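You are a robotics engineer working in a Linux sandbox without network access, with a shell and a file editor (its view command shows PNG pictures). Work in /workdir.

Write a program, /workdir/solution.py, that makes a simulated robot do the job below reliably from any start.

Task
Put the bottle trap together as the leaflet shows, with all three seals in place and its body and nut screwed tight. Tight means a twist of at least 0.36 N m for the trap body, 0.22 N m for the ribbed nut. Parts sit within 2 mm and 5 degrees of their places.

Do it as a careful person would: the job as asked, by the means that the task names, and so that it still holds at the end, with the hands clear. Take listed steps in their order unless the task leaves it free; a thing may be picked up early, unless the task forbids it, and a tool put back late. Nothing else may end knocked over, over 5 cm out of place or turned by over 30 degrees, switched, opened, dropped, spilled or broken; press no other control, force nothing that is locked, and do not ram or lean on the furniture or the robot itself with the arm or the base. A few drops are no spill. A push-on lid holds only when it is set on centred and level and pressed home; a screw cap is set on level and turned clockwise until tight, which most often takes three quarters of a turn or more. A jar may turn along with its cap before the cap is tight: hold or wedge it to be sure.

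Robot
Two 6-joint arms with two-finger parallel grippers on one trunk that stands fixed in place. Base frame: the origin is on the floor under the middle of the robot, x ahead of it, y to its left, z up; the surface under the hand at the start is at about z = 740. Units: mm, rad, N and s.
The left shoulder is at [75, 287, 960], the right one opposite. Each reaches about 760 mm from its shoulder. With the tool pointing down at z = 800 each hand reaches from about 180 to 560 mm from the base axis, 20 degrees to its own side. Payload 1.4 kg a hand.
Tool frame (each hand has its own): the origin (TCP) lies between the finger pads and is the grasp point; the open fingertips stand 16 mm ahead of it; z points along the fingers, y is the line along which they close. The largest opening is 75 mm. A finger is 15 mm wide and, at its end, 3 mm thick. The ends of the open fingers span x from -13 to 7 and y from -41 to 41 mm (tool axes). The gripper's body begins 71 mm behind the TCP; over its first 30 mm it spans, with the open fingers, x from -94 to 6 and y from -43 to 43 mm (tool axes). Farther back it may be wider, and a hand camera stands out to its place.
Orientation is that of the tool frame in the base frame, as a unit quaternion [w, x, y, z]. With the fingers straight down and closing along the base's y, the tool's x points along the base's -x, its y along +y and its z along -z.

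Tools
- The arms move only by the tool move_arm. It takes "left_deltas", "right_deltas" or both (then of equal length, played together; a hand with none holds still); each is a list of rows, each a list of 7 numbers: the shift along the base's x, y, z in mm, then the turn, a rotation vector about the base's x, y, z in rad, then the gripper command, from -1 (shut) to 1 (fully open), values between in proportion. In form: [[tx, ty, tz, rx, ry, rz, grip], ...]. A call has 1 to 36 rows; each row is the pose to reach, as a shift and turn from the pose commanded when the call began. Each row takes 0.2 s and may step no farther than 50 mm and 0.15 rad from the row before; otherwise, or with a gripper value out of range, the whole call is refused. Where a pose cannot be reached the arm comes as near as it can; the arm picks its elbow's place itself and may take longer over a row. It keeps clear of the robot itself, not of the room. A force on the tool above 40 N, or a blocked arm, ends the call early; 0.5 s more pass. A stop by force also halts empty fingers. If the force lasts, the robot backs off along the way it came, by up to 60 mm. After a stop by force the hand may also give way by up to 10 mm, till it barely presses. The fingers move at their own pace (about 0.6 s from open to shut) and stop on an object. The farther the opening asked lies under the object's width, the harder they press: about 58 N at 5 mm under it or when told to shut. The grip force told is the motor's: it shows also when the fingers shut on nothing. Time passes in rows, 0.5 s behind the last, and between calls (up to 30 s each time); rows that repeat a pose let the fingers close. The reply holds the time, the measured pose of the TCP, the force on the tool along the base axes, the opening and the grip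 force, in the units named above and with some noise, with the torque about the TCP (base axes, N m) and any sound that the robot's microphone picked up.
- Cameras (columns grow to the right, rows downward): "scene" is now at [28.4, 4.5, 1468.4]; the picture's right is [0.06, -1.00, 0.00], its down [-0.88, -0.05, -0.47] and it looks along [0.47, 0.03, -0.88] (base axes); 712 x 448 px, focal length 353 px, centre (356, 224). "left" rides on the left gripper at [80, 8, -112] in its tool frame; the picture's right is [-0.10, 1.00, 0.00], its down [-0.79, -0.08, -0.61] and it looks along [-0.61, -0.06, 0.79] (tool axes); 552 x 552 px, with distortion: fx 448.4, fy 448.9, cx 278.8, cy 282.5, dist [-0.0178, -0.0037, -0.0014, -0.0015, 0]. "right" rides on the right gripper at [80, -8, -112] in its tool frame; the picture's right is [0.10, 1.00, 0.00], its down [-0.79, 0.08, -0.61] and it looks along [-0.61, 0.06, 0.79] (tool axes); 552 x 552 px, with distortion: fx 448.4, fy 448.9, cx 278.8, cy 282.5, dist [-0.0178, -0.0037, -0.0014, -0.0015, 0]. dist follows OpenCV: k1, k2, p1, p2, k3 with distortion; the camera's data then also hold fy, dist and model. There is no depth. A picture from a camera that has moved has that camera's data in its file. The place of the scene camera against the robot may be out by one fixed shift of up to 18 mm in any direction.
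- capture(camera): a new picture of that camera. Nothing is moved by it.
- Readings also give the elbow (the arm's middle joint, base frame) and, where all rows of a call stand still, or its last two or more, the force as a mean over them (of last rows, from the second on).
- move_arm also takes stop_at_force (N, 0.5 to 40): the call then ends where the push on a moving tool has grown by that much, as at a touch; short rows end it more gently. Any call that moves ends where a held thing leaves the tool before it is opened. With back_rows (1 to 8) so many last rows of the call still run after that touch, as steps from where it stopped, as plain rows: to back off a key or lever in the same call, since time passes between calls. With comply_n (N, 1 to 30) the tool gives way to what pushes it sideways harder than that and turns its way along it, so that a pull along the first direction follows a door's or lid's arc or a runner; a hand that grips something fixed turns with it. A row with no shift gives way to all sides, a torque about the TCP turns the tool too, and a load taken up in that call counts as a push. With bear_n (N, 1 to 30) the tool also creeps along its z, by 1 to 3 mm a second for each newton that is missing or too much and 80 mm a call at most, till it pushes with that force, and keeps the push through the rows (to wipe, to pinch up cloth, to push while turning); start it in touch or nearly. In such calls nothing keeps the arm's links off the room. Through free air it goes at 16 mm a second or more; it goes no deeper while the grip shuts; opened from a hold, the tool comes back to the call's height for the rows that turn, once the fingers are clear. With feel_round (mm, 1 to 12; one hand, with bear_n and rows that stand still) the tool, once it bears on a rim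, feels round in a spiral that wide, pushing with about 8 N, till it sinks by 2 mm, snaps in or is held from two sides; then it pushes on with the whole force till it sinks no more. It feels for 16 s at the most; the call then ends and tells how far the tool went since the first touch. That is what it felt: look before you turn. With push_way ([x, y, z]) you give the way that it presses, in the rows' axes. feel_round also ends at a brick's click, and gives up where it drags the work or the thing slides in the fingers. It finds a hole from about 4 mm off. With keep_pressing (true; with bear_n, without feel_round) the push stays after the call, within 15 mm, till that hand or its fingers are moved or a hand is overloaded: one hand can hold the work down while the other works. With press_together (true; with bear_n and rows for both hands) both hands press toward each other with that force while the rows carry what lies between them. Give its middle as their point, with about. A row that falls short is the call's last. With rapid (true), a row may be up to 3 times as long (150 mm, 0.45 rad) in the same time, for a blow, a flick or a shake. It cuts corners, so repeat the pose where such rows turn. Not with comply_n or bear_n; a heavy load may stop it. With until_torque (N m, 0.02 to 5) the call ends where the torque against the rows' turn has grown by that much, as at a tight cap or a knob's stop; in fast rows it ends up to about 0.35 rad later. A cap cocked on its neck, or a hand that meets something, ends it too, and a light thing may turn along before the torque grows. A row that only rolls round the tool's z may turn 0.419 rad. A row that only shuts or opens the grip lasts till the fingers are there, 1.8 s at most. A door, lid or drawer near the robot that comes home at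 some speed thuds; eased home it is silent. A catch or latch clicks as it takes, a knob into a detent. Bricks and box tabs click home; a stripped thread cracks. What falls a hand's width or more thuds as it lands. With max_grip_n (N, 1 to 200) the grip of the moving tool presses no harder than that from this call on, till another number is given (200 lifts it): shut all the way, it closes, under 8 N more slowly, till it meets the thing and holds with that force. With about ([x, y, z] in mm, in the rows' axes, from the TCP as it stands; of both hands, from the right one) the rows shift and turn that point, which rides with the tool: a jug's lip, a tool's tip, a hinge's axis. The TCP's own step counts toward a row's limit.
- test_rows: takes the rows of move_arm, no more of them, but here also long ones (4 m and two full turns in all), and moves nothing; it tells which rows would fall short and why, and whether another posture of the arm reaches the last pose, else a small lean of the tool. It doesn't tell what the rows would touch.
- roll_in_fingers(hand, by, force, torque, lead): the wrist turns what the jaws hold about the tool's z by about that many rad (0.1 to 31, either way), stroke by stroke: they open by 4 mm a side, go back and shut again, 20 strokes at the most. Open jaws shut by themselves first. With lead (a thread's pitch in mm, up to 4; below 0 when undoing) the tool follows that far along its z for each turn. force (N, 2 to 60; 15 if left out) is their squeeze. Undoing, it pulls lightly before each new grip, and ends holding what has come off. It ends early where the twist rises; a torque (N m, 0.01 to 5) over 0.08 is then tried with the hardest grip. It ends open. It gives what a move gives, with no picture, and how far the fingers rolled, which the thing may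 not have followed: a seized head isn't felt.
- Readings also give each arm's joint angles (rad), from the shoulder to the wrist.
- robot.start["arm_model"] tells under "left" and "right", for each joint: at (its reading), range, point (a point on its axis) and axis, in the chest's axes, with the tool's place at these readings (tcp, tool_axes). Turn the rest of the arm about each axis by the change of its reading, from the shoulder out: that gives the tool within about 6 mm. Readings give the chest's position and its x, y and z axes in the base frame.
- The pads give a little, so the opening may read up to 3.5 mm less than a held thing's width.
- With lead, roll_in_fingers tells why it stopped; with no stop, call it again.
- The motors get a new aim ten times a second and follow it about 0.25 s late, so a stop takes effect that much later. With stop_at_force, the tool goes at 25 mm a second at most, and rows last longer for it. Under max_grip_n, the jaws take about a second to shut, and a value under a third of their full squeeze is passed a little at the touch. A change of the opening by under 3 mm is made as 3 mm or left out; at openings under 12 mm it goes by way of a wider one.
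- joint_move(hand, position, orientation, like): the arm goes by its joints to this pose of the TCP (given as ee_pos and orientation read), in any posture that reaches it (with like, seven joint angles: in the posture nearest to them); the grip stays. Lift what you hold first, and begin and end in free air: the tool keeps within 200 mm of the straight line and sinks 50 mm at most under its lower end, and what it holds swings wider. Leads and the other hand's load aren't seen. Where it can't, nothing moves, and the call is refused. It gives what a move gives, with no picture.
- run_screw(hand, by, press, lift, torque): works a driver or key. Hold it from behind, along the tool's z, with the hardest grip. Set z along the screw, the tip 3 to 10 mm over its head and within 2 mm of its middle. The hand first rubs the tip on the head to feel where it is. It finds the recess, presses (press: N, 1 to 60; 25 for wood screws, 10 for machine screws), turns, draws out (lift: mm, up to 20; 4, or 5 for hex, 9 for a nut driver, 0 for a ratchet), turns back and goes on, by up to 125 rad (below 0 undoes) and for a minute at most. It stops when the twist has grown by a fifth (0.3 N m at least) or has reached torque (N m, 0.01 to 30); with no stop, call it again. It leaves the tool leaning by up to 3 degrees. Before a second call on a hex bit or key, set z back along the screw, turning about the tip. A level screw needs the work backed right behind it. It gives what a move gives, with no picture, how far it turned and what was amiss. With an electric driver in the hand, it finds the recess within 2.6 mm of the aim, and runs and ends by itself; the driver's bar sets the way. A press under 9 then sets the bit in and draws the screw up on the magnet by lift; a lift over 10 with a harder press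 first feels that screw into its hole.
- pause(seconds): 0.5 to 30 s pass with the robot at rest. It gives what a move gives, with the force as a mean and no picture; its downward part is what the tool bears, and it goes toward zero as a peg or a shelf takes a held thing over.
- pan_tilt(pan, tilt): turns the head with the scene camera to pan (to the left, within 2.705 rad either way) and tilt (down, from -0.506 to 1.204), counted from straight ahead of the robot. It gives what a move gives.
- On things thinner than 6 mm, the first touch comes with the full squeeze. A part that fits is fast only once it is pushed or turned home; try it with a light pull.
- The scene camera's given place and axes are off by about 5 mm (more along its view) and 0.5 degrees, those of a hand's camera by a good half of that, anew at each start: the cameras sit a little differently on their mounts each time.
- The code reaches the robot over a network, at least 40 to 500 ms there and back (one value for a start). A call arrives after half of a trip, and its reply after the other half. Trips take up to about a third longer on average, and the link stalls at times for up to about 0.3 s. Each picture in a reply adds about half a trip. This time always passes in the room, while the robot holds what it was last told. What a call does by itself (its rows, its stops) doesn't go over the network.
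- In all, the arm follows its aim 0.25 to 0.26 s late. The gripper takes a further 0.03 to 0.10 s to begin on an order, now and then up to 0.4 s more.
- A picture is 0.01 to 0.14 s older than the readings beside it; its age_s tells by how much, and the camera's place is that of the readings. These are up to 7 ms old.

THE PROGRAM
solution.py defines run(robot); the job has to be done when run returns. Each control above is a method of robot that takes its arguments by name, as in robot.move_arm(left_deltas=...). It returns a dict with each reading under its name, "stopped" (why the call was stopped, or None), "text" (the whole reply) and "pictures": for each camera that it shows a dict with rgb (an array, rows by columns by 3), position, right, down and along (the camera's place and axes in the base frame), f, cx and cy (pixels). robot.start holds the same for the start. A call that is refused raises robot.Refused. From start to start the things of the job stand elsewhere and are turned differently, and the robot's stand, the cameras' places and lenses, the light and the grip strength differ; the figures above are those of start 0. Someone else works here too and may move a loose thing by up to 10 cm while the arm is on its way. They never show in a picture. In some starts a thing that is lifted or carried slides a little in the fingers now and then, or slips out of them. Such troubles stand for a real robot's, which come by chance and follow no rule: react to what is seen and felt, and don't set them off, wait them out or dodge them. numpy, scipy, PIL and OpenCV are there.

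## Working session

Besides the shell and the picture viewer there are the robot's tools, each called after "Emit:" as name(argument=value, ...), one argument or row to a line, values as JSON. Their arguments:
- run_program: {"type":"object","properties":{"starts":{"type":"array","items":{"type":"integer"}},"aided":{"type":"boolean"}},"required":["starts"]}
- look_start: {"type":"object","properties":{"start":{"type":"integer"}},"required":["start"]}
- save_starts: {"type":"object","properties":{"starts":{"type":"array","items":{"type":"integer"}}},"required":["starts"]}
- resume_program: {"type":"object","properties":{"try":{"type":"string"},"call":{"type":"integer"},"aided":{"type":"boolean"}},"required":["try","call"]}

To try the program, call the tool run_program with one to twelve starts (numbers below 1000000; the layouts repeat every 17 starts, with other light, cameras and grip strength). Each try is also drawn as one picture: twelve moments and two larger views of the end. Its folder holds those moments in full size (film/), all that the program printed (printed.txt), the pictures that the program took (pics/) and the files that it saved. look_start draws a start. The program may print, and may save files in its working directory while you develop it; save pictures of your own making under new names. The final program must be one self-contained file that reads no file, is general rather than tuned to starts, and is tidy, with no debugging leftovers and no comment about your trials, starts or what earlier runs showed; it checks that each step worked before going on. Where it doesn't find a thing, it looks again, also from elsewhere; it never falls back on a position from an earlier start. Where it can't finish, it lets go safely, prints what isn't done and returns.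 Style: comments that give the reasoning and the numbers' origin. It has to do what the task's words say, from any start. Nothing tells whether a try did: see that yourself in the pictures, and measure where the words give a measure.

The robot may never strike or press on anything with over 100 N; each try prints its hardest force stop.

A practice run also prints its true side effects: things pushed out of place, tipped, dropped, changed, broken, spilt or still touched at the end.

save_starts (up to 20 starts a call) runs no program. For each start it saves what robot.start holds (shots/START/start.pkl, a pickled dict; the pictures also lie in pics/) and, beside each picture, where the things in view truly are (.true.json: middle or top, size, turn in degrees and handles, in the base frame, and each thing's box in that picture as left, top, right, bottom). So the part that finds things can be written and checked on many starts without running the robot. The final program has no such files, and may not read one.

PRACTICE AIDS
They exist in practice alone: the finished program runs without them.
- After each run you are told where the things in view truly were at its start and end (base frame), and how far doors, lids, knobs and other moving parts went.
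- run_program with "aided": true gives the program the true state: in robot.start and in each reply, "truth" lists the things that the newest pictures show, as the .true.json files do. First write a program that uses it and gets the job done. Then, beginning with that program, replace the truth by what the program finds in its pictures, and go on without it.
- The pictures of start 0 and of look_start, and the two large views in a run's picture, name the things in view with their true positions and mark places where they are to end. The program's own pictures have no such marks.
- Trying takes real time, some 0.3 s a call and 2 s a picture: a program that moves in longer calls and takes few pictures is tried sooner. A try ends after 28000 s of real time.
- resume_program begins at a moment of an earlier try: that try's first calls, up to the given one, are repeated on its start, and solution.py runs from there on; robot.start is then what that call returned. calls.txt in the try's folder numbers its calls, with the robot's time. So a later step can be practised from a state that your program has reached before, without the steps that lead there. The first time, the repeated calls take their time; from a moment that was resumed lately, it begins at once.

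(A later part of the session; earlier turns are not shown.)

Emit:
run_program(
  starts=[3],
  aided=true,
)

```text
start 3: the program ran to its end; ended at 21 s after 22 calls; force stops 0; side effects: none; picture: runs/003_start3/film.png
truly, at the start (base frame, mm): trap cup middle [441.0, 15.0, 777.0], turned 102.0 degrees; cup seal middle [346.0, 175.0, 761.0], turned -90.0 degrees; dip tube middle [580.0, 266.0, 757.0], turned -88.0 degrees; cone washer middle [346.0, -45.0, 763.0], turned -90.0 degrees; inlet pipe middle [204.0, -35.0, 755.0], turned 90.0 degrees; flat washer middle [346.0, -135.0, 761.0], turned -90.0 degrees; trap body middle [544.0, 108.0, 773.0], turned -18.0 degrees; ribbed nut middle [529.0, 15.0, 759.0], turned 58.0 degrees; trap parts board middle [396.0, 60.0, 752.0], turned -90.0 degrees; trap leaflet middle [717.0, 108.0, 873.0], turned -94.0 degrees
truly, at the end (base frame, mm): trap cup middle [441.0, 15.0, 777.0], turned 102.0 degrees; cup seal middle [346.0, 175.0, 761.0], turned -90.0 degrees; dip tube middle [580.0, 266.0, 757.0], turned -88.0 degrees; cone washer middle [346.0, -45.0, 763.0], turned -90.0 degrees; inlet pipe middle [204.0, -35.0, 755.0], turned 90.0 degrees; flat washer middle [346.0, -135.0, 761.0], turned -90.0 degrees; trap body middle [544.0, 108.0, 773.0], turned -18.0 degrees; ribbed nut middle [529.0, 15.0, 759.0], turned 58.0 degrees; trap leaflet middle [717.0, 108.0, 873.0], turned -94.0 degrees; trap parts board middle [396.0, 60.0, 752.0], turned -90.0 degrees
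_moment: [-0.08, -0.06, -0.04]
right_grip_width: 75.0
right_finger_force: 0.1
right_joint angles: [-0.112, 0.042, 0.0, 1.695, 1.395, 1.562, -0.115]
right_elbow: [90.9, -302.9, 1223.9]
right joints allow a turn about the tool's z of: [2.269, -1.92]
chest position: [0.1, 0.1, 959.9]
chest axes: [[1.0, 0.0, 0.0], [0.0, 1.0, 0.0], [0.0, 0.0, 1.0]]
head pan, tilt: [0.25, 1.161]
dict_keys(['stopped', 'text', 'taken', 'truth', 'pictures'])
taken
go left [ 450.  100. 1020.] err [-1.4  2.4 -0.9] [-0.   0.4 -0.3] F [1.3, 0.3, 0.6] [0.02, 0.05, -0.01] w 75.0 None []
go left [ 570.  190. 1010.] err [-2.   0.  -1.2] [ 0.1 -0.1  0.4] F [-2.2, 0.9, -1.2] [0.0, -0.03, 0.04] w 75.0 None []
go left [ 570.  110. 1010.] err [ 1.  -3.6 -0.7] [-0.2 -0.5 -0.2] F [-2.8, 0.6, -1.5] [-0.03, -0.04, -0.01] w 75.0 None []
go left [ 570.   30. 1010.] err [-0.1 -1.9  3.3] [-0.3 -0.5 -0.2] F [-3.1, 1.8, -1.6] [-0.04, 0.0, -0.01] w 75.0 None []
go left [560.  30. 940.] err [-0.3  1.8 -4.3] [ 0.3  0.4 -0. ] F [3.3, -2.0, 0.3] [0.01, 0.03, -0.02] w 75.0 None []
go left [560. 110. 940.] err [-0.5  3.  -2.5] [0.1 0.  0.3] F [2.4, -0.9, 1.1] [0.02, 0.0, 0.04] w 75.0 None []
go left [560. 190. 940.] err [ 0.8  4.1 -1.9] [0.2 0.2 0.4] F [1.5, -1.0, -0.1] [0.04, 0.05, 0.02] w 75.0 None []
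go left [540. 190. 880.] err [2.3 2.8 4.4] [-0.1 -0.6 -0. ] F [1.2, 0.0, 0.2] [0.01, 0.04, -0.02] w 75.0 None []
go left [540. 110. 880.] err [-2.6 -0.2  0. ] [-0.2 -0.4 -0.3] F [-1.6, 0.8, -0.6] [-0.01, 0.0, -0.01] w 75.0 None []
go left [540.  30. 880.] err [0.4 2.  2.1] [-0.2 -0.4 -0.2] F [-6.9, 4.8, -0.6] [-0.06, -0.05, -0.01] w 75.0 None []
time_s: 20.3
left_ee_pos: [540.4, 32.0, 882.1]
left_orientation: [0.369, 0.001, 0.929, -0.002]
left_ft_force: [-6.9, 4.8, -0.6]
left_mean force: [-4.49, 3.46, -0.55]
left_moment: [-0.06, -0.05, -0.01]
left_grip_width: 75.0
left_finger_force: 0.0
left_joint angles: [0.59, 0.707, 0.0, 1.382, 0.386, 1.958, 0.454]
left_elbow: [219.0, 192.9, 1161.0]
right_ee_pos: [299.8, -330.3, 1001.7]
right_orientation: [0.006, -0.002, 1.0, 0.004]
right_ft_force: [-1.3, 0.2, -1.0]
right_mean force: [-0.41, 0.3, -0.5]
right_moment: [-0.04, -0.04, 0.01]
right_grip_width: 75.0
right_finger_force: 0.1
right_joint angles: [-0.112, 0.042, 0.0, 1.695, 1.395, 1.562, -0.113]
right_elbow: [91.1, -303.0, 1224.2]
left joints allow a turn about the tool's z of: [2.618, -1.571]
chest position: [0.1, 0.1, 959.9]
chest axes: [[1.0, 0.0, 0.0], [0.0, 1.0, 0.0], [0.0, 0.0, 1.0]]
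head pan, tilt: [0.25, 1.161]
```

```bash
cd /workdir; ls -R runs/003_start3; cat runs/003_start3/calls.txt | head -30; head -40 runs/003_start3/printed.txt; python3 -c "
import pickle
r=pickle.load(open('runs/003_start3/cap_002_left.pkl','rb'))
print(r['truth'])"
```

```text
runs/003_start3:
calls.txt
cap_001_scene.pkl
cap_002_left.pkl
cap_003_left.pkl
cap_004_left.pkl
cap_005_left.pkl
cap_006_left.pkl
cap_007_left.pkl
cap_008_left.pkl
cap_009_left.pkl
cap_010_left.pkl
cap_011_left.pkl
film
film.png
pics
printed.txt
solution.py

runs/003_start3/film:
00_0s.png
01_0s.png
02_2s.png
03_2s.png
04_8s.png
05_8s.png
06_13s.png
07_13s.png
08_19s.png
09_19s.png
10_21s.png
11_21s.png

runs/003_start3/pics:
000_left.json
000_left.png
000_right.json
000_right.png
000_scene.json
000_scene.png
002_scene.json
002_scene.png
004_left.json
004_left.png
006_left.json
006_left.png
009_left.json
009_left.png
011_left.json
011_left.png
013_left.json
013_left.png
016_left.json
016_left.png
018_left.json
018_left.png
020_left.json
020_left.png
023_left.json
023_left.png
025_left.json
025_left.png
1 2.1 s move_arm
2 2.2 s capture
3 4.4 s move_arm
4 4.5 s capture
5 6.5 s move_arm
6 6.7 s capture
7 8.2 s move_arm
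8 8.4 s capture
9 10.0 s move_arm
10 10.1 s capture
11 11.7 s move_arm
12 11.8 s capture
13 13.4 s move_arm
14 13.6 s capture
15 15.1 s move_arm
16 15.3 s capture
17 16.8 s move_arm
18 17.0 s capture
19 18.6 s move_arm
20 18.7 s capture
21 20.3 s move_arm
22 20.4 s capture
go right [ 300. -330. 1000.] err [-0.6 -0.5  1.5] [-0.6 -0.2  0.1] F [-3.3, 1.9, -2.3] [-0.08, -0.06, -0.04] w 75.0 None []
time_s: 2.1
left_ee_pos: [323.0, 228.4, 983.5]
left_orientation: [0.0, 0.0, 1.0, 0.002]
left_ft_force: [-0.1, -0.4, 0.1]
left_moment: [0.0, 0.02, 0.04]
left_grip_width: 75.0
left_finger_force: 0.0
left_joint angles: [0.23, 0.164, 0.0, 1.634, 1.344, 1.574, 0.23]
left_elbow: [120.9, 286.0, 1220.1]
right_ee_pos: [299.4, -330.5, 1001.5]
right_orientation: [0.005, -0.002, 1.0, 0.004]
right_ft_force: [-3.3, 1.9, -2.3]
right_moment: [-0.08, -0.06, -0.04]
right_grip_width: 75.0
right_finger_force: 0.1
right_joint angles: [-0.112, 0.042, 0.0, 1.695, 1.395, 1.562, -0.115]
right_elbow: [90.9, -302.9, 1223.9]
right joints allow a turn about the tool's z of: [2.269, -1.92]
chest position: [0.1, 0.1, 959.9]
chest axes: [[1.0, 0.0, 0.0], [0.0, 1.0, 0.0], [0.0, 0.0, 1.0]]
head pan, tilt: [0.25, 1.161]
dict_keys(['stopped', 'text', 'taken', 'truth', 'pictures'])
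taken
go left [ 450.  100. 1020.] err [-1.4  2.4 -0.9] [-0.   0.4 -0.3] F [1.3, 0.3, 0.6] [0.02, 0.05, -0.01] w 75.0 None []
go left [ 570.  190. 1010.] err [-2.   0.  -1.2] [ 0.1 -0.1  0.4] F [-2.2, 0.9, -1.2] [0.0, -0.03, 0.04] w 75.0 None []
go left [ 570.  110. 1010.] err [ 1.  -3.6 -0.7] [-0.2 -0.5 -0.2] F [-2.8, 0.6, -1.5] [-0.03, -0.04, -0.01] w 75.0 None []
go left [ 570.   30. 1010.] err [-0.1 -1.9  3.3] [-0.3 -0.5 -0.2] F [-3.1, 1.8, -1.6] [-0.04, 0.0, -0.01] w 75.0 None []
go left [560.  30. 940.] err [-0.3  1.8 -4.3] [ 0.3  0.4 -0. ] F [3.3, -2.0, 0.3] [0.01, 0.03, -0.02] w 75.0 None []
go left [560. 110. 940.] err [-0.5  3.  -2.5] [0.1 0.  0.3] F [2.4, -0.9, 1.1] [0.02, 0.0, 0.04] w 75.0 None []
go left [560. 190. 940.] err [ 0.8  4.1 -1.9] [0.2 0.2 0.4] F [1.5, -1.0, -0.1] [0.04, 0.05, 0.02] w 75.0 None []
go left [540. 190. 880.] err [2.3 2.8 4.4] [-0.1 -0.6 -0. ] F [1.2, 0.0, 0.2] [0.01, 0.04, -0.02] w 75.0 None []
go left [540. 110. 880.] err [-2.6 -0.2  0. ] [-0.2 -0.4 -0.3] F [-1.6, 0.8, -0.6] [-0.01, 0.0, -0.01] w 75.0 None []
go left [540.  30. 880.] err [0.4 2.  2.1] [-0.2 -0.4 -0.2] F [-6.9, 4.8, -0.6] [-0.06, -0.05, -0.01] w 75.0 None []
time_s: 20.3
left_ee_pos: [540.4, 32.0, 882.1]
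left_orientation: [0.369, 0.001, 0.929, -0.002]
left_ft_force: [-6.9, 4.8, -0.6]
left_mean force: [-4.49, 3.46, -0.55]
left_moment: [-0.06, -0.05, -0.01]
[{'name': 'trap cup', 'centre': [441.0, 15.0, 777.0], 'size': [60.0, 60.0, 54.0], 'yaw': 102.0, 'tilt': 0, 'foot_top_z': [750.0, 804.0]}, {'name': 'cup seal', 'centre': [346.0, 175.0, 761.0], 'size': [60.0, 60.0, 4.0], 'yaw': -90.0, 'tilt': 0, 'foot_top_z': [759.0, 762.0]}, {'name': 'dip tube', 'centre': [580.0, 266.0, 757.0], 'size': [38.0, 38.0, 97.0], 'yaw': -88.0, 'tilt': 88, 'foot_top_z': [733.0, 781.0]}, {'name': 'cone washer', 'centre': [346.0, -45.0, 763.0], 'size': [44.0, 44.0, 8.0], 'yaw': -90.0, 'tilt': 0, 'foot_top_z': [759.0, 767.0]}, {'name': 'inlet pipe', 'centre': [204.0, -35.0, 755.0], 'size': [48.0, 48.0, 83.0], 'yaw': 90.0, 'tilt': 90, 'foot_top_z': [722.0, 789.0]}, {'name': 'flat washer', 'centre': [346.0, -135.0, 761.0], 'size': [41.0, 41.0, 4.0], 'yaw': -90.0, 'tilt': 0, 'foot_top_z': [759.0, 763.0]}, {'name': 'trap body', 'centre': [544.0, 108.0, 773.0], 'size': [87.0, 60.0, 82.0], 'yaw': -18.0, 'tilt': 90, 'foot_top_z': [731.0, 816.0]}, {'name': 'ribbed nut', 'centre': [529.0, 15.0, 759.0], 'size': [54.0, 54.0, 19.0], 'yaw': 58.0, 'tilt': 0, 'foot_top_z': [750.0, 769.0]}, {'name': 'trap parts board', 'centre': [396.0, 60.0, 752.0], 'size': [560.0, 270.0, 24.0], 'yaw': -90.0, 'tilt': 0, 'foot_top_z': [740.0, 764.0]}, {'name': 'trap leaflet', 'centre': [717.0, 108.0, 873.0], 'size': [420.0, 193.0, 265.0], 'yaw': -94.0, 'tilt': 0, 'foot_top_z': [740.0, 1005.0]}]
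```

View /workdir/runs/003_start3/film.png

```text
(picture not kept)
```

```bash
cd /workdir; python3 -c "
import cv2,numpy as np,glob
fs=sorted(glob.glob('runs/003_start3/pics/*_left.png'))[1:]
ims=[cv2.imread(f)[::-1,::-1] for f in fs]
cv2.imwrite('pics/leaf_a.png',np.vstack([np.hstack(ims[0:3]),np.hstack(ims[3:6])]))
cv2.imwrite('pics/leaf_b.png',np.vstack([np.hstack(ims[6:8]),np.hstack(ims[8:10])]))
"
```

```text
(no output)
```

View /workdir/pics/leaf_a.png

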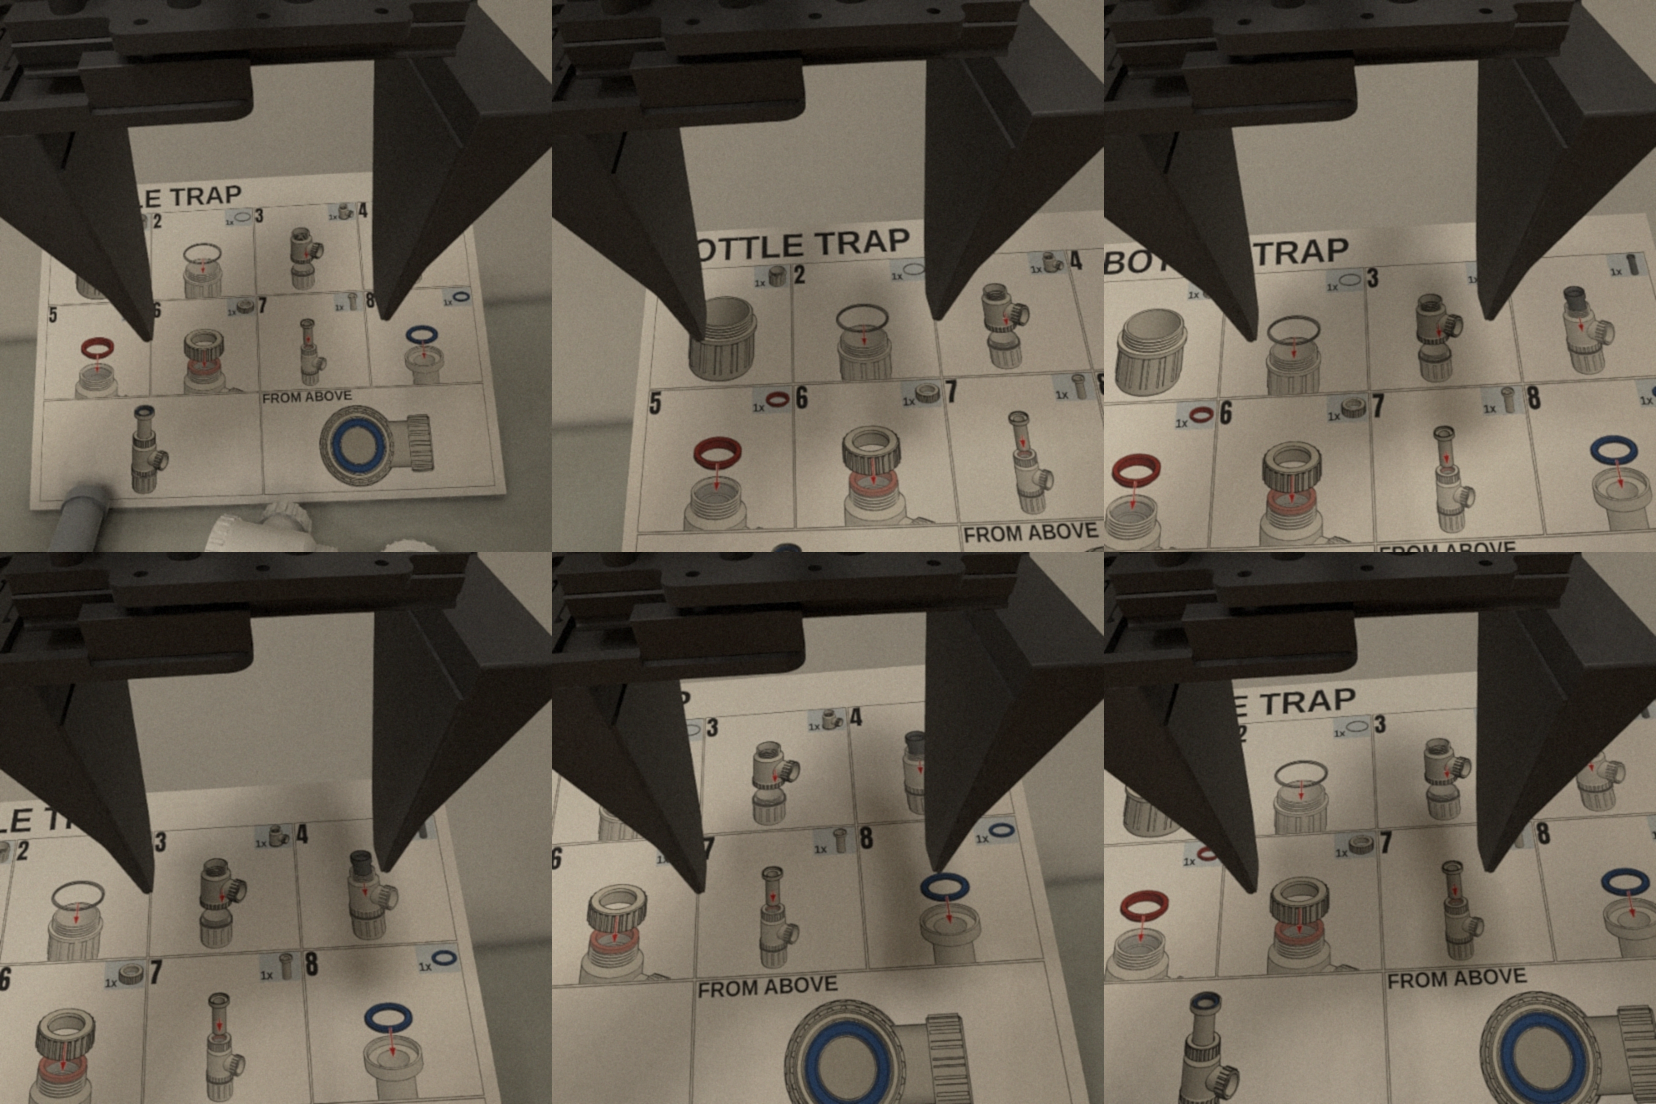

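View /workdir/pics/leaf_b.png

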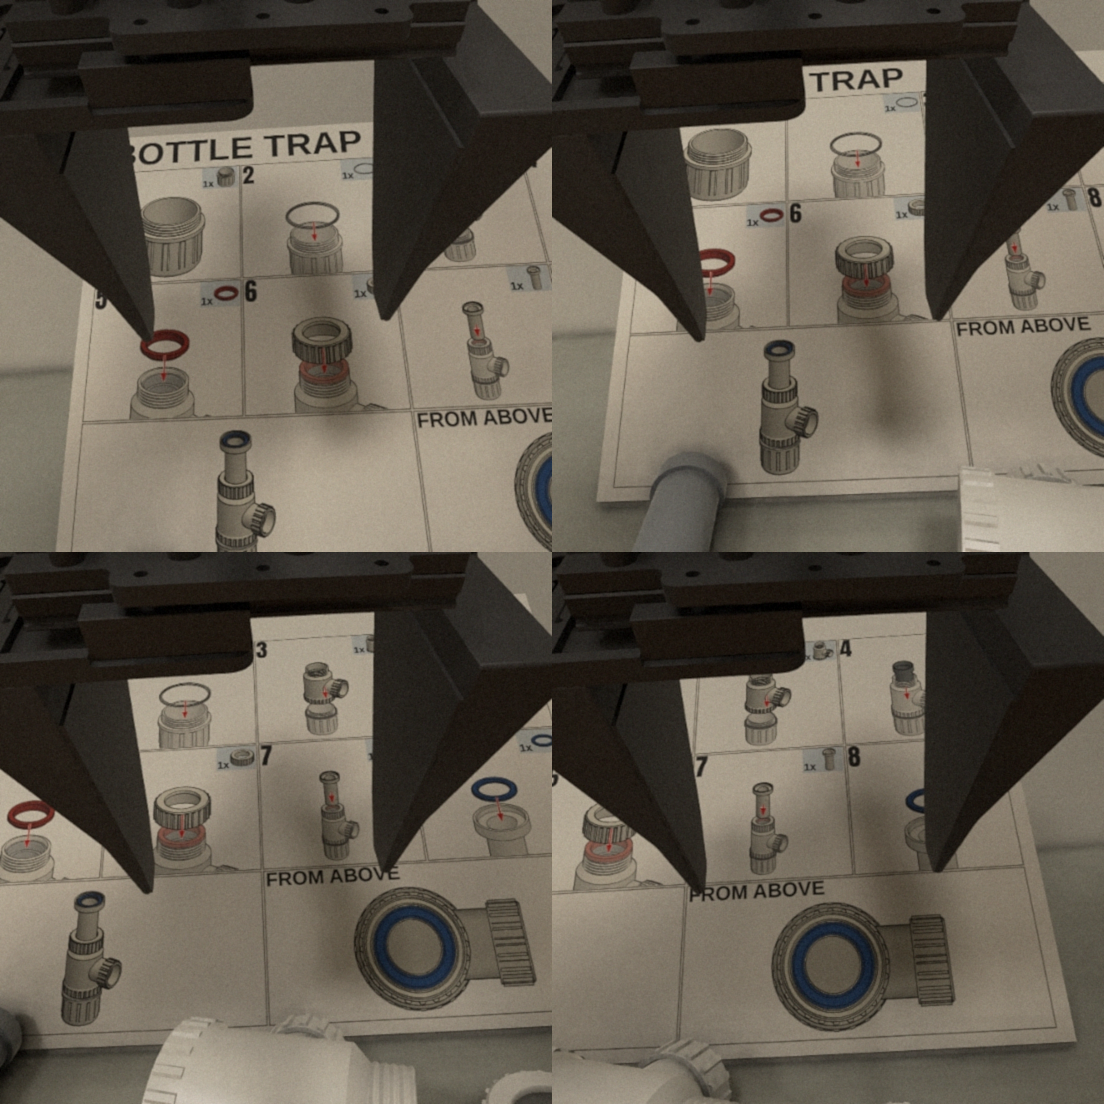

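```bash
cd /workdir; python3 -c "
import cv2,numpy as np,glob
fs=sorted(glob.glob('runs/003_start3/pics/*_left.png'))[1:]
ims=[cv2.imread(f)[::-1,::-1] for f in fs]
def c(i,x0,y0,w,h,k=4):
    a=cv2.resize(ims[i][y0:y0+h,x0:x0+w],None,fx=k,fy=k,interpolation=cv2.INTER_CUBIC).astype(float)
    return np.clip(a*1.5,0,255).astype(np.uint8)
r1=np.hstack([c(2,0,290,100,120),c(1,260,290,100,120),c(1,405,265,100,120),c(2,435,270,100,120)])
r2=np.hstack([c(1,115,420,100,120),c(1,270,410,100,120),c(4,170,305,100,120),c(4,345,305,100,120)])
r3=np.hstack([c(7,180,330,100,150),c(9,205,335,200,150),c(8,35,330,100,150)])
cv2.imwrite('pics/leaf_c.png',np.vstack([r1,r2,r3]))
"
cat > dev/kin.py <<'EOF'
import numpy as np
from scipy.spatial.transform import Rotation as Rot
J=[0,1,3,4,5,6]
class Arm:
    def __init__(s,m,chest):
        s.q0=np.array(m['at'])[J]; s.lim=np.array(m['range'])[J]
        s.P=np.array(m['point'])[J]+chest; A=np.array(m['axis'])[J]; s.A=A/np.linalg.norm(A,axis=1)[:,None]
        s.T0=np.eye(4); s.T0[:3,:3]=Rot.from_matrix(np.array(m['tool_axes']).T).as_matrix(); s.T0[:3,3]=np.array(m['tcp'])+chest
    def fk(s,q,full=False):
        T=np.eye(4); Ps=[];As=[]
        for i in range(6):
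            Ps.append(T[:3,:3]@s.P[i]+T[:3,3]); As.append(T[:3,:3]@s.A[i])
            R=Rot.from_rotvec(s.A[i]*(q[i]-s.q0[i])).as_matrix()
            E=np.eye(4);E[:3,:3]=R;E[:3,3]=s.P[i]-R@s.P[i]
            T=T@E
        T=T@s.T0
        return (T,np.array(Ps),np.array(As)) if full else T
EOF
python3 -c "
import sys;sys.path.insert(0,'dev')
from kin import *
import pickle
np.set_printoptions(precision=3,suppress=True,linewidth=150)
for st in (0,3,7):
  d=pickle.load(open(f'shots/{st}/start.pkl','rb'))
  for h in ('left','right'):
    a=Arm(d['arm_model'][h],np.array([0,0,960.]))
    T,P,A=a.fk(np.array([0,0,np.pi/2,np.pi/2,np.pi/2,0]),True)
    print(h);print(np.c_[P,A]);print(T[:3])
"
python3 -c "
import pickle
for s in range(17):
    d=pickle.load(open(f'/workdir/shots/{s}/start.pkl','rb'))
    p=d['pictures']
    print(s,d['left_ee_pos'],d['right_ee_pos'],d['head pan, tilt'],p['scene']['f'],p['scene']['position'],p['left']['f'],p['left']['cx'],p['left']['cy'],p['left']['dist'],p['left']['rgb'].shape,p['scene']['rgb'].shape)
"
```

```text
left
[[  60.     300.     919.1      0.       0.      -1.   ]
 [  79.936  299.975  960.       0.       1.       0.   ]
 [  79.996  299.96  1224.054    0.       1.       0.   ]
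 [ 325.034  299.951 1283.996    0.       1.       0.   ]
 [ 364.443  299.99  1210.058    1.      -0.       0.   ]
 [ 324.999  300.036 1174.695   -0.      -0.       1.   ]]
[[  -1.       0.       0.     280.993]
 [   0.       1.       0.     299.989]
 [  -0.       0.      -1.    1043.761]]
right
[[  60.    -300.     919.1      0.       0.       1.   ]
 [  80.008 -299.944  960.      -0.       1.       0.   ]
 [  79.998 -299.931 1224.011   -0.       1.      -0.   ]
 [ 324.967 -299.968 1284.043   -0.       1.       0.   ]
 [ 364.47  -300.023 1210.039   -1.      -0.       0.   ]
 [ 324.943 -300.001 1174.743   -0.       0.      -1.   ]]
[[  -1.      -0.      -0.     280.95 ]
 [  -0.       1.       0.    -299.971]
 [   0.       0.      -1.    1043.707]]
left
[[  60.     300.     919.1      0.       0.      -1.   ]
 [  80.035  299.995  960.      -0.       1.       0.   ]
 [  80.057  299.966 1224.034   -0.       1.       0.   ]
 [ 324.958  299.994 1284.005   -0.       1.      -0.   ]
 [ 364.518  299.967 1210.005    1.       0.      -0.   ]
 [ 325.032  300.01  1174.704   -0.      -0.       1.   ]]
[[  -1.       0.       0.     281.042]
 [   0.       1.       0.     300.025]
 [  -0.       0.      -1.    1043.734]]
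right
[[  60.    -300.     919.1      0.       0.       1.   ]
 [  80.039 -299.945  960.      -0.       1.       0.   ]
 [  79.996 -299.971 1224.005   -0.       1.       0.   ]
 [ 324.954 -299.942 1284.023   -0.       1.      -0.   ]
 [ 364.522 -300.009 1209.992   -1.      -0.      -0.   ]
 [ 325.065 -299.994 1174.706    0.      -0.      -1.   ]]
[[  -1.      -0.       0.     281.059]
 [  -0.       1.      -0.    -300.044]
 [  -0.      -0.      -1.    1043.657]]
left
[[  60.     300.     919.1      0.       0.      -1.   ]
 [  79.99   299.98   960.       0.       1.       0.   ]
 [  79.991  299.958 1223.999    0.       1.       0.   ]
 [ 325.05   299.95  1283.954    0.       1.       0.   ]
 [ 364.462  300.001 1210.013    1.      -0.      -0.   ]
 [ 324.98   299.99  1174.654    0.      -0.       1.   ]]
[[  -1.       0.      -0.     280.967]
 [   0.       1.       0.     300.003]
 [   0.       0.      -1.    1043.724]]
right
[[  60.    -300.     919.1      0.       0.       1.   ]
 [  80.014 -299.948  960.       0.       1.       0.   ]
 [  79.983 -299.971 1224.035    0.       1.      -0.   ]
 [ 325.038 -299.958 1283.941    0.       1.       0.   ]
 [ 364.465 -300.008 1210.02    -1.       0.       0.   ]
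 [ 324.983 -299.995 1174.641   -0.       0.      -1.   ]]
[[  -1.      -0.      -0.     280.968]
 [  -0.       1.       0.    -299.934]
 [   0.       0.      -1.    1043.646]]
0 [255.0, 96.6, 1017.7] [302.3, -143.0, 983.5] [0.061, 1.08] 352.8 [  28.4    4.5 1468.4] 448.4 278.8 282.5 [-0.0178 -0.0037 -0.0014 -0.0015  0.    ] (552, 552, 3) (448, 712, 3)
1 [262.1, 75.2, 984.4] [298.9, -147.5, 983.3] [-0.264, 1.108] 325.0 [  23.7  -18.8 1466.4] 448.4 278.8 282.5 [-0.0178 -0.0037 -0.0014 -0.0015  0.    ] (552, 552, 3) (448, 712, 3)
2 [338.4, 208.8, 983.1] [270.3, -33.2, 983.2] [0.29, 1.082] 291.7 [  25.4   21.3 1468.2] 448.4 278.8 282.5 [-0.0178 -0.0037 -0.0014 -0.0015  0.    ] (552, 552, 3) (448, 712, 3)
3 [322.9, 228.3, 983.5] [262.2, -77.8, 984.0] [0.25, 1.161] 272.5 [  19.3   16.7 1462.7] 448.4 278.8 282.5 [-0.0178 -0.0037 -0.0014 -0.0015  0.    ] (552, 552, 3) (448, 712, 3)
4 [293.4, 262.7, 983.4] [271.1, -31.6, 1008.0] [0.379, 1.047] 292.8 [  25.9   28.6 1470.9] 448.4 278.8 282.5 [-0.0178 -0.0037 -0.0014 -0.0015  0.    ] (552, 552, 3) (448, 712, 3)
5 [254.2, 97.5, 1021.2] [268.5, -450.8, 980.4] [0.061, 1.061] 333.3 [  30.     4.7 1469.7] 448.4 278.8 282.5 [-0.0178 -0.0037 -0.0014 -0.0015  0.    ] (552, 552, 3) (448, 712, 3)
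6 [299.4, 145.9, 983.7] [299.9, -144.4, 1004.2] [0.049, 1.033] 278.3 [  32.5    3.9 1472.1] 448.4 278.8 282.5 [-0.0178 -0.0037 -0.0014 -0.0015  0.    ] (552, 552, 3) (448, 712, 3)
7 [291.7, 162.7, 983.9] [267.2, -59.6, 982.6] [-0.016, 1.124] 366.2 [ 2.4800e+01 -1.1000e+00  1.4652e+03] 448.4 278.8 282.5 [-0.0178 -0.0037 -0.0014 -0.0015  0.    ] (552, 552, 3) (448, 712, 3)
8 [303.7, 138.8, 984.0] [294.0, -159.3, 983.5] [-0.14, 1.115] 303.9 [  24.8  -10.  1465.8] 448.4 278.8 282.5 [-0.0178 -0.0037 -0.0014 -0.0015  0.    ] (552, 552, 3) (448, 712, 3)
9 [332.2, 214.7, 983.5] [278.7, -433.5, 979.3] [0.028, 1.04] 301.1 [  32.     2.2 1471.4] 448.4 278.8 282.5 [-0.0178 -0.0037 -0.0014 -0.0015  0.    ] (552, 552, 3) (448, 712, 3)
10 [294.4, 158.8, 984.0] [267.0, -57.2, 983.0] [0.171, 1.063] 280.4 [  29.    12.9 1469.7] 448.4 278.8 282.5 [-0.0178 -0.0037 -0.0014 -0.0015  0.    ] (552, 552, 3) (448, 712, 3)
11 [334.6, 208.8, 983.1] [268.1, -53.7, 982.9] [0.188, 1.035] 299.0 [  31.    14.7 1471.9] 448.4 278.8 282.5 [-0.0178 -0.0037 -0.0014 -0.0015  0.    ] (552, 552, 3) (448, 712, 3)
12 [310.5, 120.1, 984.2] [262.4, -77.4, 983.1] [-0.086, 1.044] 304.5 [  31.4   -6.6 1471.1] 448.4 278.8 282.5 [-0.0178 -0.0037 -0.0014 -0.0015  0.    ] (552, 552, 3) (448, 712, 3)
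13 [302.6, 252.2, 983.4] [263.4, -73.6, 983.4] [0.305, 1.023] 281.0 [  29.8   23.9 1472.8] 448.4 278.8 282.5 [-0.0178 -0.0037 -0.0014 -0.0015  0.    ] (552, 552, 3) (448, 712, 3)
14 [268.7, 50.5, 984.4] [330.7, -277.6, 1004.3] [-0.072, 1.07] 350.0 [  29.3   -5.5 1469.2] 448.4 278.8 282.5 [-0.0178 -0.0037 -0.0014 -0.0015  0.    ] (552, 552, 3) (448, 712, 3)
15 [290.8, 164.5, 983.8] [261.8, -76.1, 983.0] [0.04, 1.127] 296.3 [  24.3    2.8 1465. ] 448.4 278.8 282.5 [-0.0178 -0.0037 -0.0014 -0.0015  0.    ] (552, 552, 3) (448, 712, 3)
16 [329.7, 216.3, 983.5] [255.4, -94.1, 1009.2] [-0.065, 1.133] 344.1 [  23.8   -4.5 1464.6] 448.4 278.8 282.5 [-0.0178 -0.0037 -0.0014 -0.0015  0.    ] (552, 552, 3) (448, 712, 3)
```

View /workdir/pics/leaf_c.png

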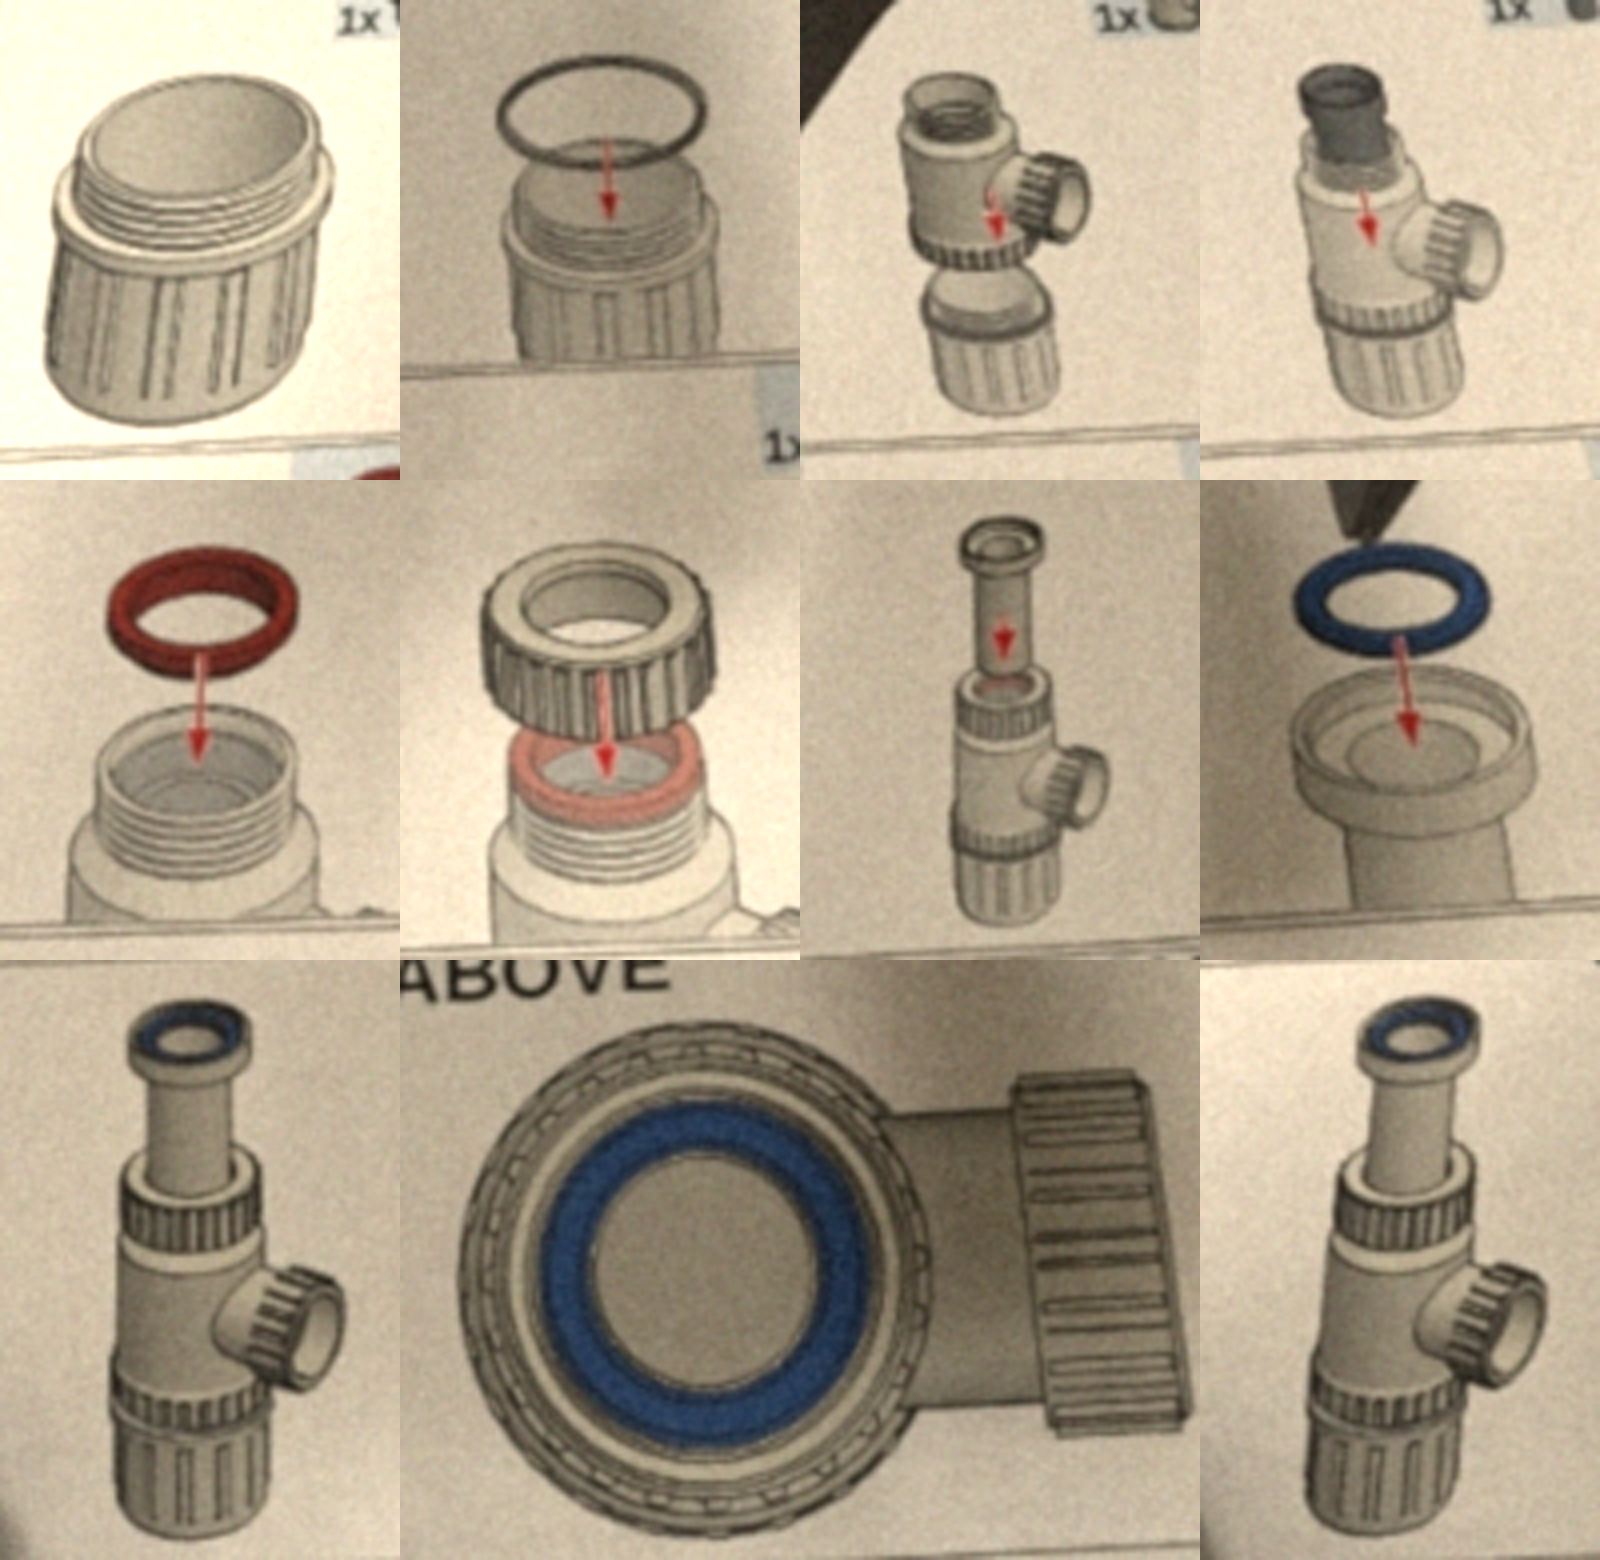

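```bash
cd /workdir; cat > dev/base1.py <<'EOF'
import numpy as np, cv2, pickle, time
from scipy.spatial.transform import Rotation as Rot
DOWN=np.array([[-1.,0,0],[0,1,0],[0,0,-1]])
def q2R(q): return Rot.from_quat([q[1],q[2],q[3],q[0]]).as_matrix()
def rv(v): return cv2.Rodrigues(np.array(v,float))[0]
def Rz(a): return rv([0,0,a])
def Ry(a): return rv([0,a,0])
def Rx(a): return rv([a,0,0])
def logR(R): return Rot.from_matrix(R).as_rotvec()
LIM=np.array([[-2.58309, 3.01942], [-1.53589, 2.05949], [0.03491, 3.05433], [-1.53589, 1.53589], [0.03491, 3.10669], [-2.05949, 2.05949]])
Q0=np.array([0,0,np.pi/2,np.pi/2,np.pi/2,0])
def geo(h):
    s=1 if h=='left' else -1
    P=np.array([[60,300*s,919.1],[80,300*s,960],[80,300*s,1224],[325,300*s,1284],[364.5,300*s,1210],[325,300*s,1174.7]])
    A=np.array([[0,0,-s],[0,1,0],[0,1,0],[0,1,0],[s,0,0],[0,0,s]],float)
    return P,A,np.array([281,300*s,1043.7])
def fk(h,q,full=False):
    P,A,t=geo(h); R=np.eye(3); o=np.zeros(3); Ps=[];As=[]
    for i in range(6):
        Ps.append(R@P[i]+o); As.append(R@A[i])
        E=rv(A[i]*(q[i]-Q0[i])); o=o+R@(P[i]-E@P[i]); R=R@E
    return (R@t+o,R@DOWN,np.array(Ps),np.array(As)) if full else (R@t+o,R@DOWN)
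def ik(h,p,R,q=None):
    q=np.array([0.3,0.4,1.6,1.1,1.57,0.] if q is None else q,float)
    for it in range(60):
        t,Q,P,A=fk(h,q,True)
        e=np.r_[(p-t)/200,logR(R@Q.T)]
        if np.linalg.norm(e)<1e-4: return q
        Jm=np.r_[np.cross(A,t-P).T/200,A.T]
        d=np.linalg.solve(Jm.T@Jm+1e-4*np.eye(6),Jm.T@e)
        q=np.clip(q+d*min(1,0.4/np.abs(d).max()),LIM[:,0]+.03,LIM[:,1]-.03)
    return None
class B:
    def __init__(s,robot):
        s.r=robot; s.last=robot.start
        s.cmd={h:(np.array(s.last[h+'_ee_pos'],float),q2R(s.last[h+'_orientation'])) for h in('left','right')}
        s.g={'left':1.,'right':1.}
        s.n=0; s.truth={}; s.note(s.last); s.t0=time.time()
    def note(s,r):
        for t in r.get('truth',[]): s.truth[t['name']]=t
    def pose(s,h): return np.array(s.last[h+'_ee_pos'],float),q2R(s.last[h+'_orientation'])
    def q(s,h): return np.array(s.last[h+'_joint angles'])[[0,1,3,4,5,6]]
    def go(s,h,p=None,R=None,g=None,step=40,astep=0.14,hold=0,**kw):
        p0,R0=s.cmd[h]; p=np.array(p0 if p is None else p,float)
        if R is None:R=R0
        if g is None:g=s.g[h]
        w=logR(R@R0.T); d=p-p0
        n=int(max(1,np.ceil(np.linalg.norm(d)/step),np.ceil(np.linalg.norm(w)/astep)))
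        rows=[list(map(float,np.r_[d*k/n,w*k/n,g])) for k in range(1,n+1)]
        rows+= [rows[-1]]*hold
        s.last=s.r.move_arm(**{h+'_deltas':rows},**kw)
        s.cmd[h]=(p,R); s.g[h]=g
        s.show(h,kw)
        return s.last
    def show(s,h,kw=''):
        q,Q=s.pose(h); p,R=s.cmd[h]
        print('%.0f/%.0f'%(s.last['time_s'],time.time()-s.t0),h,np.round(p,1),'err',np.round(q-p,1),np.round(np.degrees(logR(Q@R.T)),1),'F',s.last[h+'_ft_force'],s.last[h+'_moment'],'w',s.last[h+'_grip_width'],s.last[h+'_finger_force'],s.last['stopped'],kw or '')
        ex=[l for l in s.last['text'].split('\n') if not l.startswith(('left_','right_','chest','head','time_s','left joints','right joints'))]
        if ex: print('   ',ex)
    def cap(s,c,tag=''):
        r=s.r.capture(camera=c)
        s.n+=1; s.note(r)
        pickle.dump(dict(r,state=s.last,cmd=dict(s.cmd)),open(f'cap_{s.n:03d}_{c}{tag}.pkl','wb'))
        return r
EOF
cat dev/base1.py > solution.py; cat >> solution.py <<'EOF'
def run(robot):
    b=B(robot)
    b.go('right',[250,-400,1020]); b.go('left',[250,450,1020])
    b.last=robot.pan_tilt(pan=0.,tilt=1.1); print(b.last['text'], b.last.get('pictures',{}).keys())
    b.cap('scene')
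    rng=np.random.default_rng(1)
    for h,s in (('left',1),('right',-1)):
        k=0
        while k<26:
            p=np.array([rng.uniform(280,480),rng.uniform(-130,200)*s,rng.uniform(900,1020)])
            R=Rz(rng.uniform(-1.6,1.0)*s)@Ry(rng.uniform(-0.5,0.35))@Rx(rng.uniform(-0.4,0.4))@DOWN
            q=ik(h,p,R,b.q(h))
            if q is None: continue
            c=p+R@[80,0,-112]; d=R@[-0.4,0,0.92]; P=c+d*(750-c[2])/d[2]
            if not(290<P[0]<460 and -170<P[1]<150) or c[0]<240: continue
            b.go(h,p,R,hold=2); b.cap(h); k+=1
        b.go(h,[250,420*s,1020],DOWN)
    print(time.time()-b.t0)
EOF
```

```text
(no output)
```

Emit:
run_program(
  starts=[1],
  aided=true,
)

```text
start 1: the program ran to its end; ended at 196 s after 110 calls; force stops 0; side effects: none; picture: runs/004_start1/film.png
truly, at the start (base frame, mm): trap cup middle [474.0, -28.0, 777.0], turned -57.0 degrees; cup seal middle [283.0, 85.0, 761.0], turned -84.0 degrees; dip tube middle [234.0, -38.0, 798.0], turned 170.0 degrees; cone washer middle [307.0, -134.0, 763.0], turned -84.0 degrees; inlet pipe middle [436.0, -248.0, 791.0], turned -157.0 degrees; flat washer middle [317.0, -224.0, 761.0], turned -84.0 degrees; trap body middle [404.0, 124.0, 779.0], turned -63.0 degrees; ribbed nut middle [264.0, -293.0, 759.0], turned 14.0 degrees; trap parts board middle [345.0, -24.0, 752.0], turned -84.0 degrees; trap leaflet middle [673.0, -15.0, 873.0], turned -83.0 degrees
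truly, at the end (base frame, mm): trap cup middle [474.0, -28.0, 777.0], turned -57.0 degrees; cup seal middle [283.0, 85.0, 761.0], turned -84.0 degrees; dip tube middle [234.0, -38.0, 798.0], turned 170.0 degrees; cone washer middle [307.0, -134.0, 763.0], turned -84.0 degrees; inlet pipe middle [436.0, -248.0, 791.0], turned -157.0 degrees; flat washer middle [317.0, -224.0, 761.0], turned -84.0 degrees; trap body middle [404.0, 124.0, 779.0], turned -63.0 degrees; ribbed nut middle [264.0, -293.0, 759.0], turned 14.0 degrees; red tape gun middle [340.0, 694.0, 769.0], turned 10.0 degrees; trap parts board middle [345.0, -24.0, 752.0], turned -84.0 degrees
.3] err [-16.8 -86.3   3.2] [ 20.5   9.8 -34.4] F [-1.4, 0.7, -0.2] [0.0, -0.02, 0.02] w 75.0 0.1 None 
151/127 right [ 360.3 -141.8  948.6] err [-16.7 -88.2   1.6] [ 21.7  29.3 -21.6] F [-0.3, -0.2, -0.1] [-0.04, -0.01, 0.0] w 75.0 0.1 None 
154/129 right [ 368.5  -67.1 1008.9] err [-17.  -86.5   4.6] [ 17.9  25.6 -27.8] F [-5.5, -2.1, -2.4] [0.03, -0.03, 0.05] w 75.0 0.1 None 
157/131 right [321.8 -38.3 938.4] err [-15.9 -87.4   4.5] [ 24.8   5.  -33.5] F [1.6, 0.3, 1.0] [0.0, 0.02, 0.05] w 75.0 0.1 None 
160/134 right [ 369.7 -143.6  915.5] err [-16.8 -86.2   4.5] [ 29.   -9.6 -28.1] F [2.5, 1.0, -1.9] [-0.04, -0.03, -0.05] w 75.0 0.0 None 
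163/137 right [382.4  54.4 928.2] err [-17.  -88.    4.8] [ 17.1 -12.1 -36.2] F [-1.6, -2.1, -1.0] [0.04, -0.03, 0.04] w 75.0 0.0 None 
167/140 right [ 339.5 -142.3  969.6] err [-17.2 -86.1   4.7] [ 19.5  16.7 -32.9] F [-1.4, 0.4, -1.5] [0.01, -0.02, -0.01] w 75.0 0.1 None 
170/142 right [306.4  -8.8 935.8] err [-16.  -88.3   5.8] [  9.8  33.2 -23.3] F [-0.5, -0.1, 0.7] [0.02, 0.01, -0.01] w 75.0 0.1 None 
172/144 right [ 423.5 -125.2  921.6] err [-54.5 -50.1   7.4] [  9.4  35.1 -38.3] F [-7.3, -0.6, -1.7] [0.03, -0.03, -0.05] w 75.0 0.0 None 
    ['right hand out of reach, approached as far as the arm can: row 4 (row 4: joint 4 at its end (1 is at the shoulder); short by 19.0 mm and 0.07 rad)']
177/147 right [355.6  38.9 928.6] err [-43.3 -75.8   5.6] [ 17.4 -23.9 -24.9] F [-1.6, -3.3, -2.4] [0.02, -0.06, 0.01] w 75.0 0.1 None 
    ['right hand out of reach, approached as far as the arm can: row 16 (row 16: joint 6 at its end (1 is at the shoulder); short by 7.0 mm and 0.087 rad)']
182/151 right [391.5 -64.9 919.6] err [-43.3 -75.    7.2] [ 15.6  33.6 -11.9] F [-1.6, 0.1, -1.0] [0.03, 0.01, -0.01] w 75.0 0.1 None 
187/155 right [338.9 -27.2 930.1] err [-42.9 -76.3   5.2] [ 24.6 -25.7 -15.2] F [0.3, -0.1, -0.8] [-0.02, -0.03, -0.01] w 75.0 0.0 None 
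190/158 right [ 389.7 -184.5  916.6] err [-43.6 -74.9   5.9] [ 27.7  -8.7 -25. ] F [-1.4, 1.9, 0.3] [-0.04, 0.01, -0.01] w 75.0 0.1 None 
193/162 right [335.3 -85.4 995.7] err [-44.3 -75.5   4.9] [ 33.7  -3.6 -19.7] F [0.1, -0.4, -0.8] [0.02, -0.03, 0.02] w 75.0 0.0 None 
196/165 right [ 250. -420. 1020.] err [-7.6 66.6 -6.4] [ 29.4  -3.7 -23.2] F [0.0, 1.1, -0.9] [0.01, 0.0, -0.01] w 75.0 0.0 None 
    ['right hand out of reach, approached as far as the arm can: row 6 (row 6: joint 4 at its end (1 is at the shoulder); short by 29.0 mm and 0.017 rad)']
165.11620116233826
```

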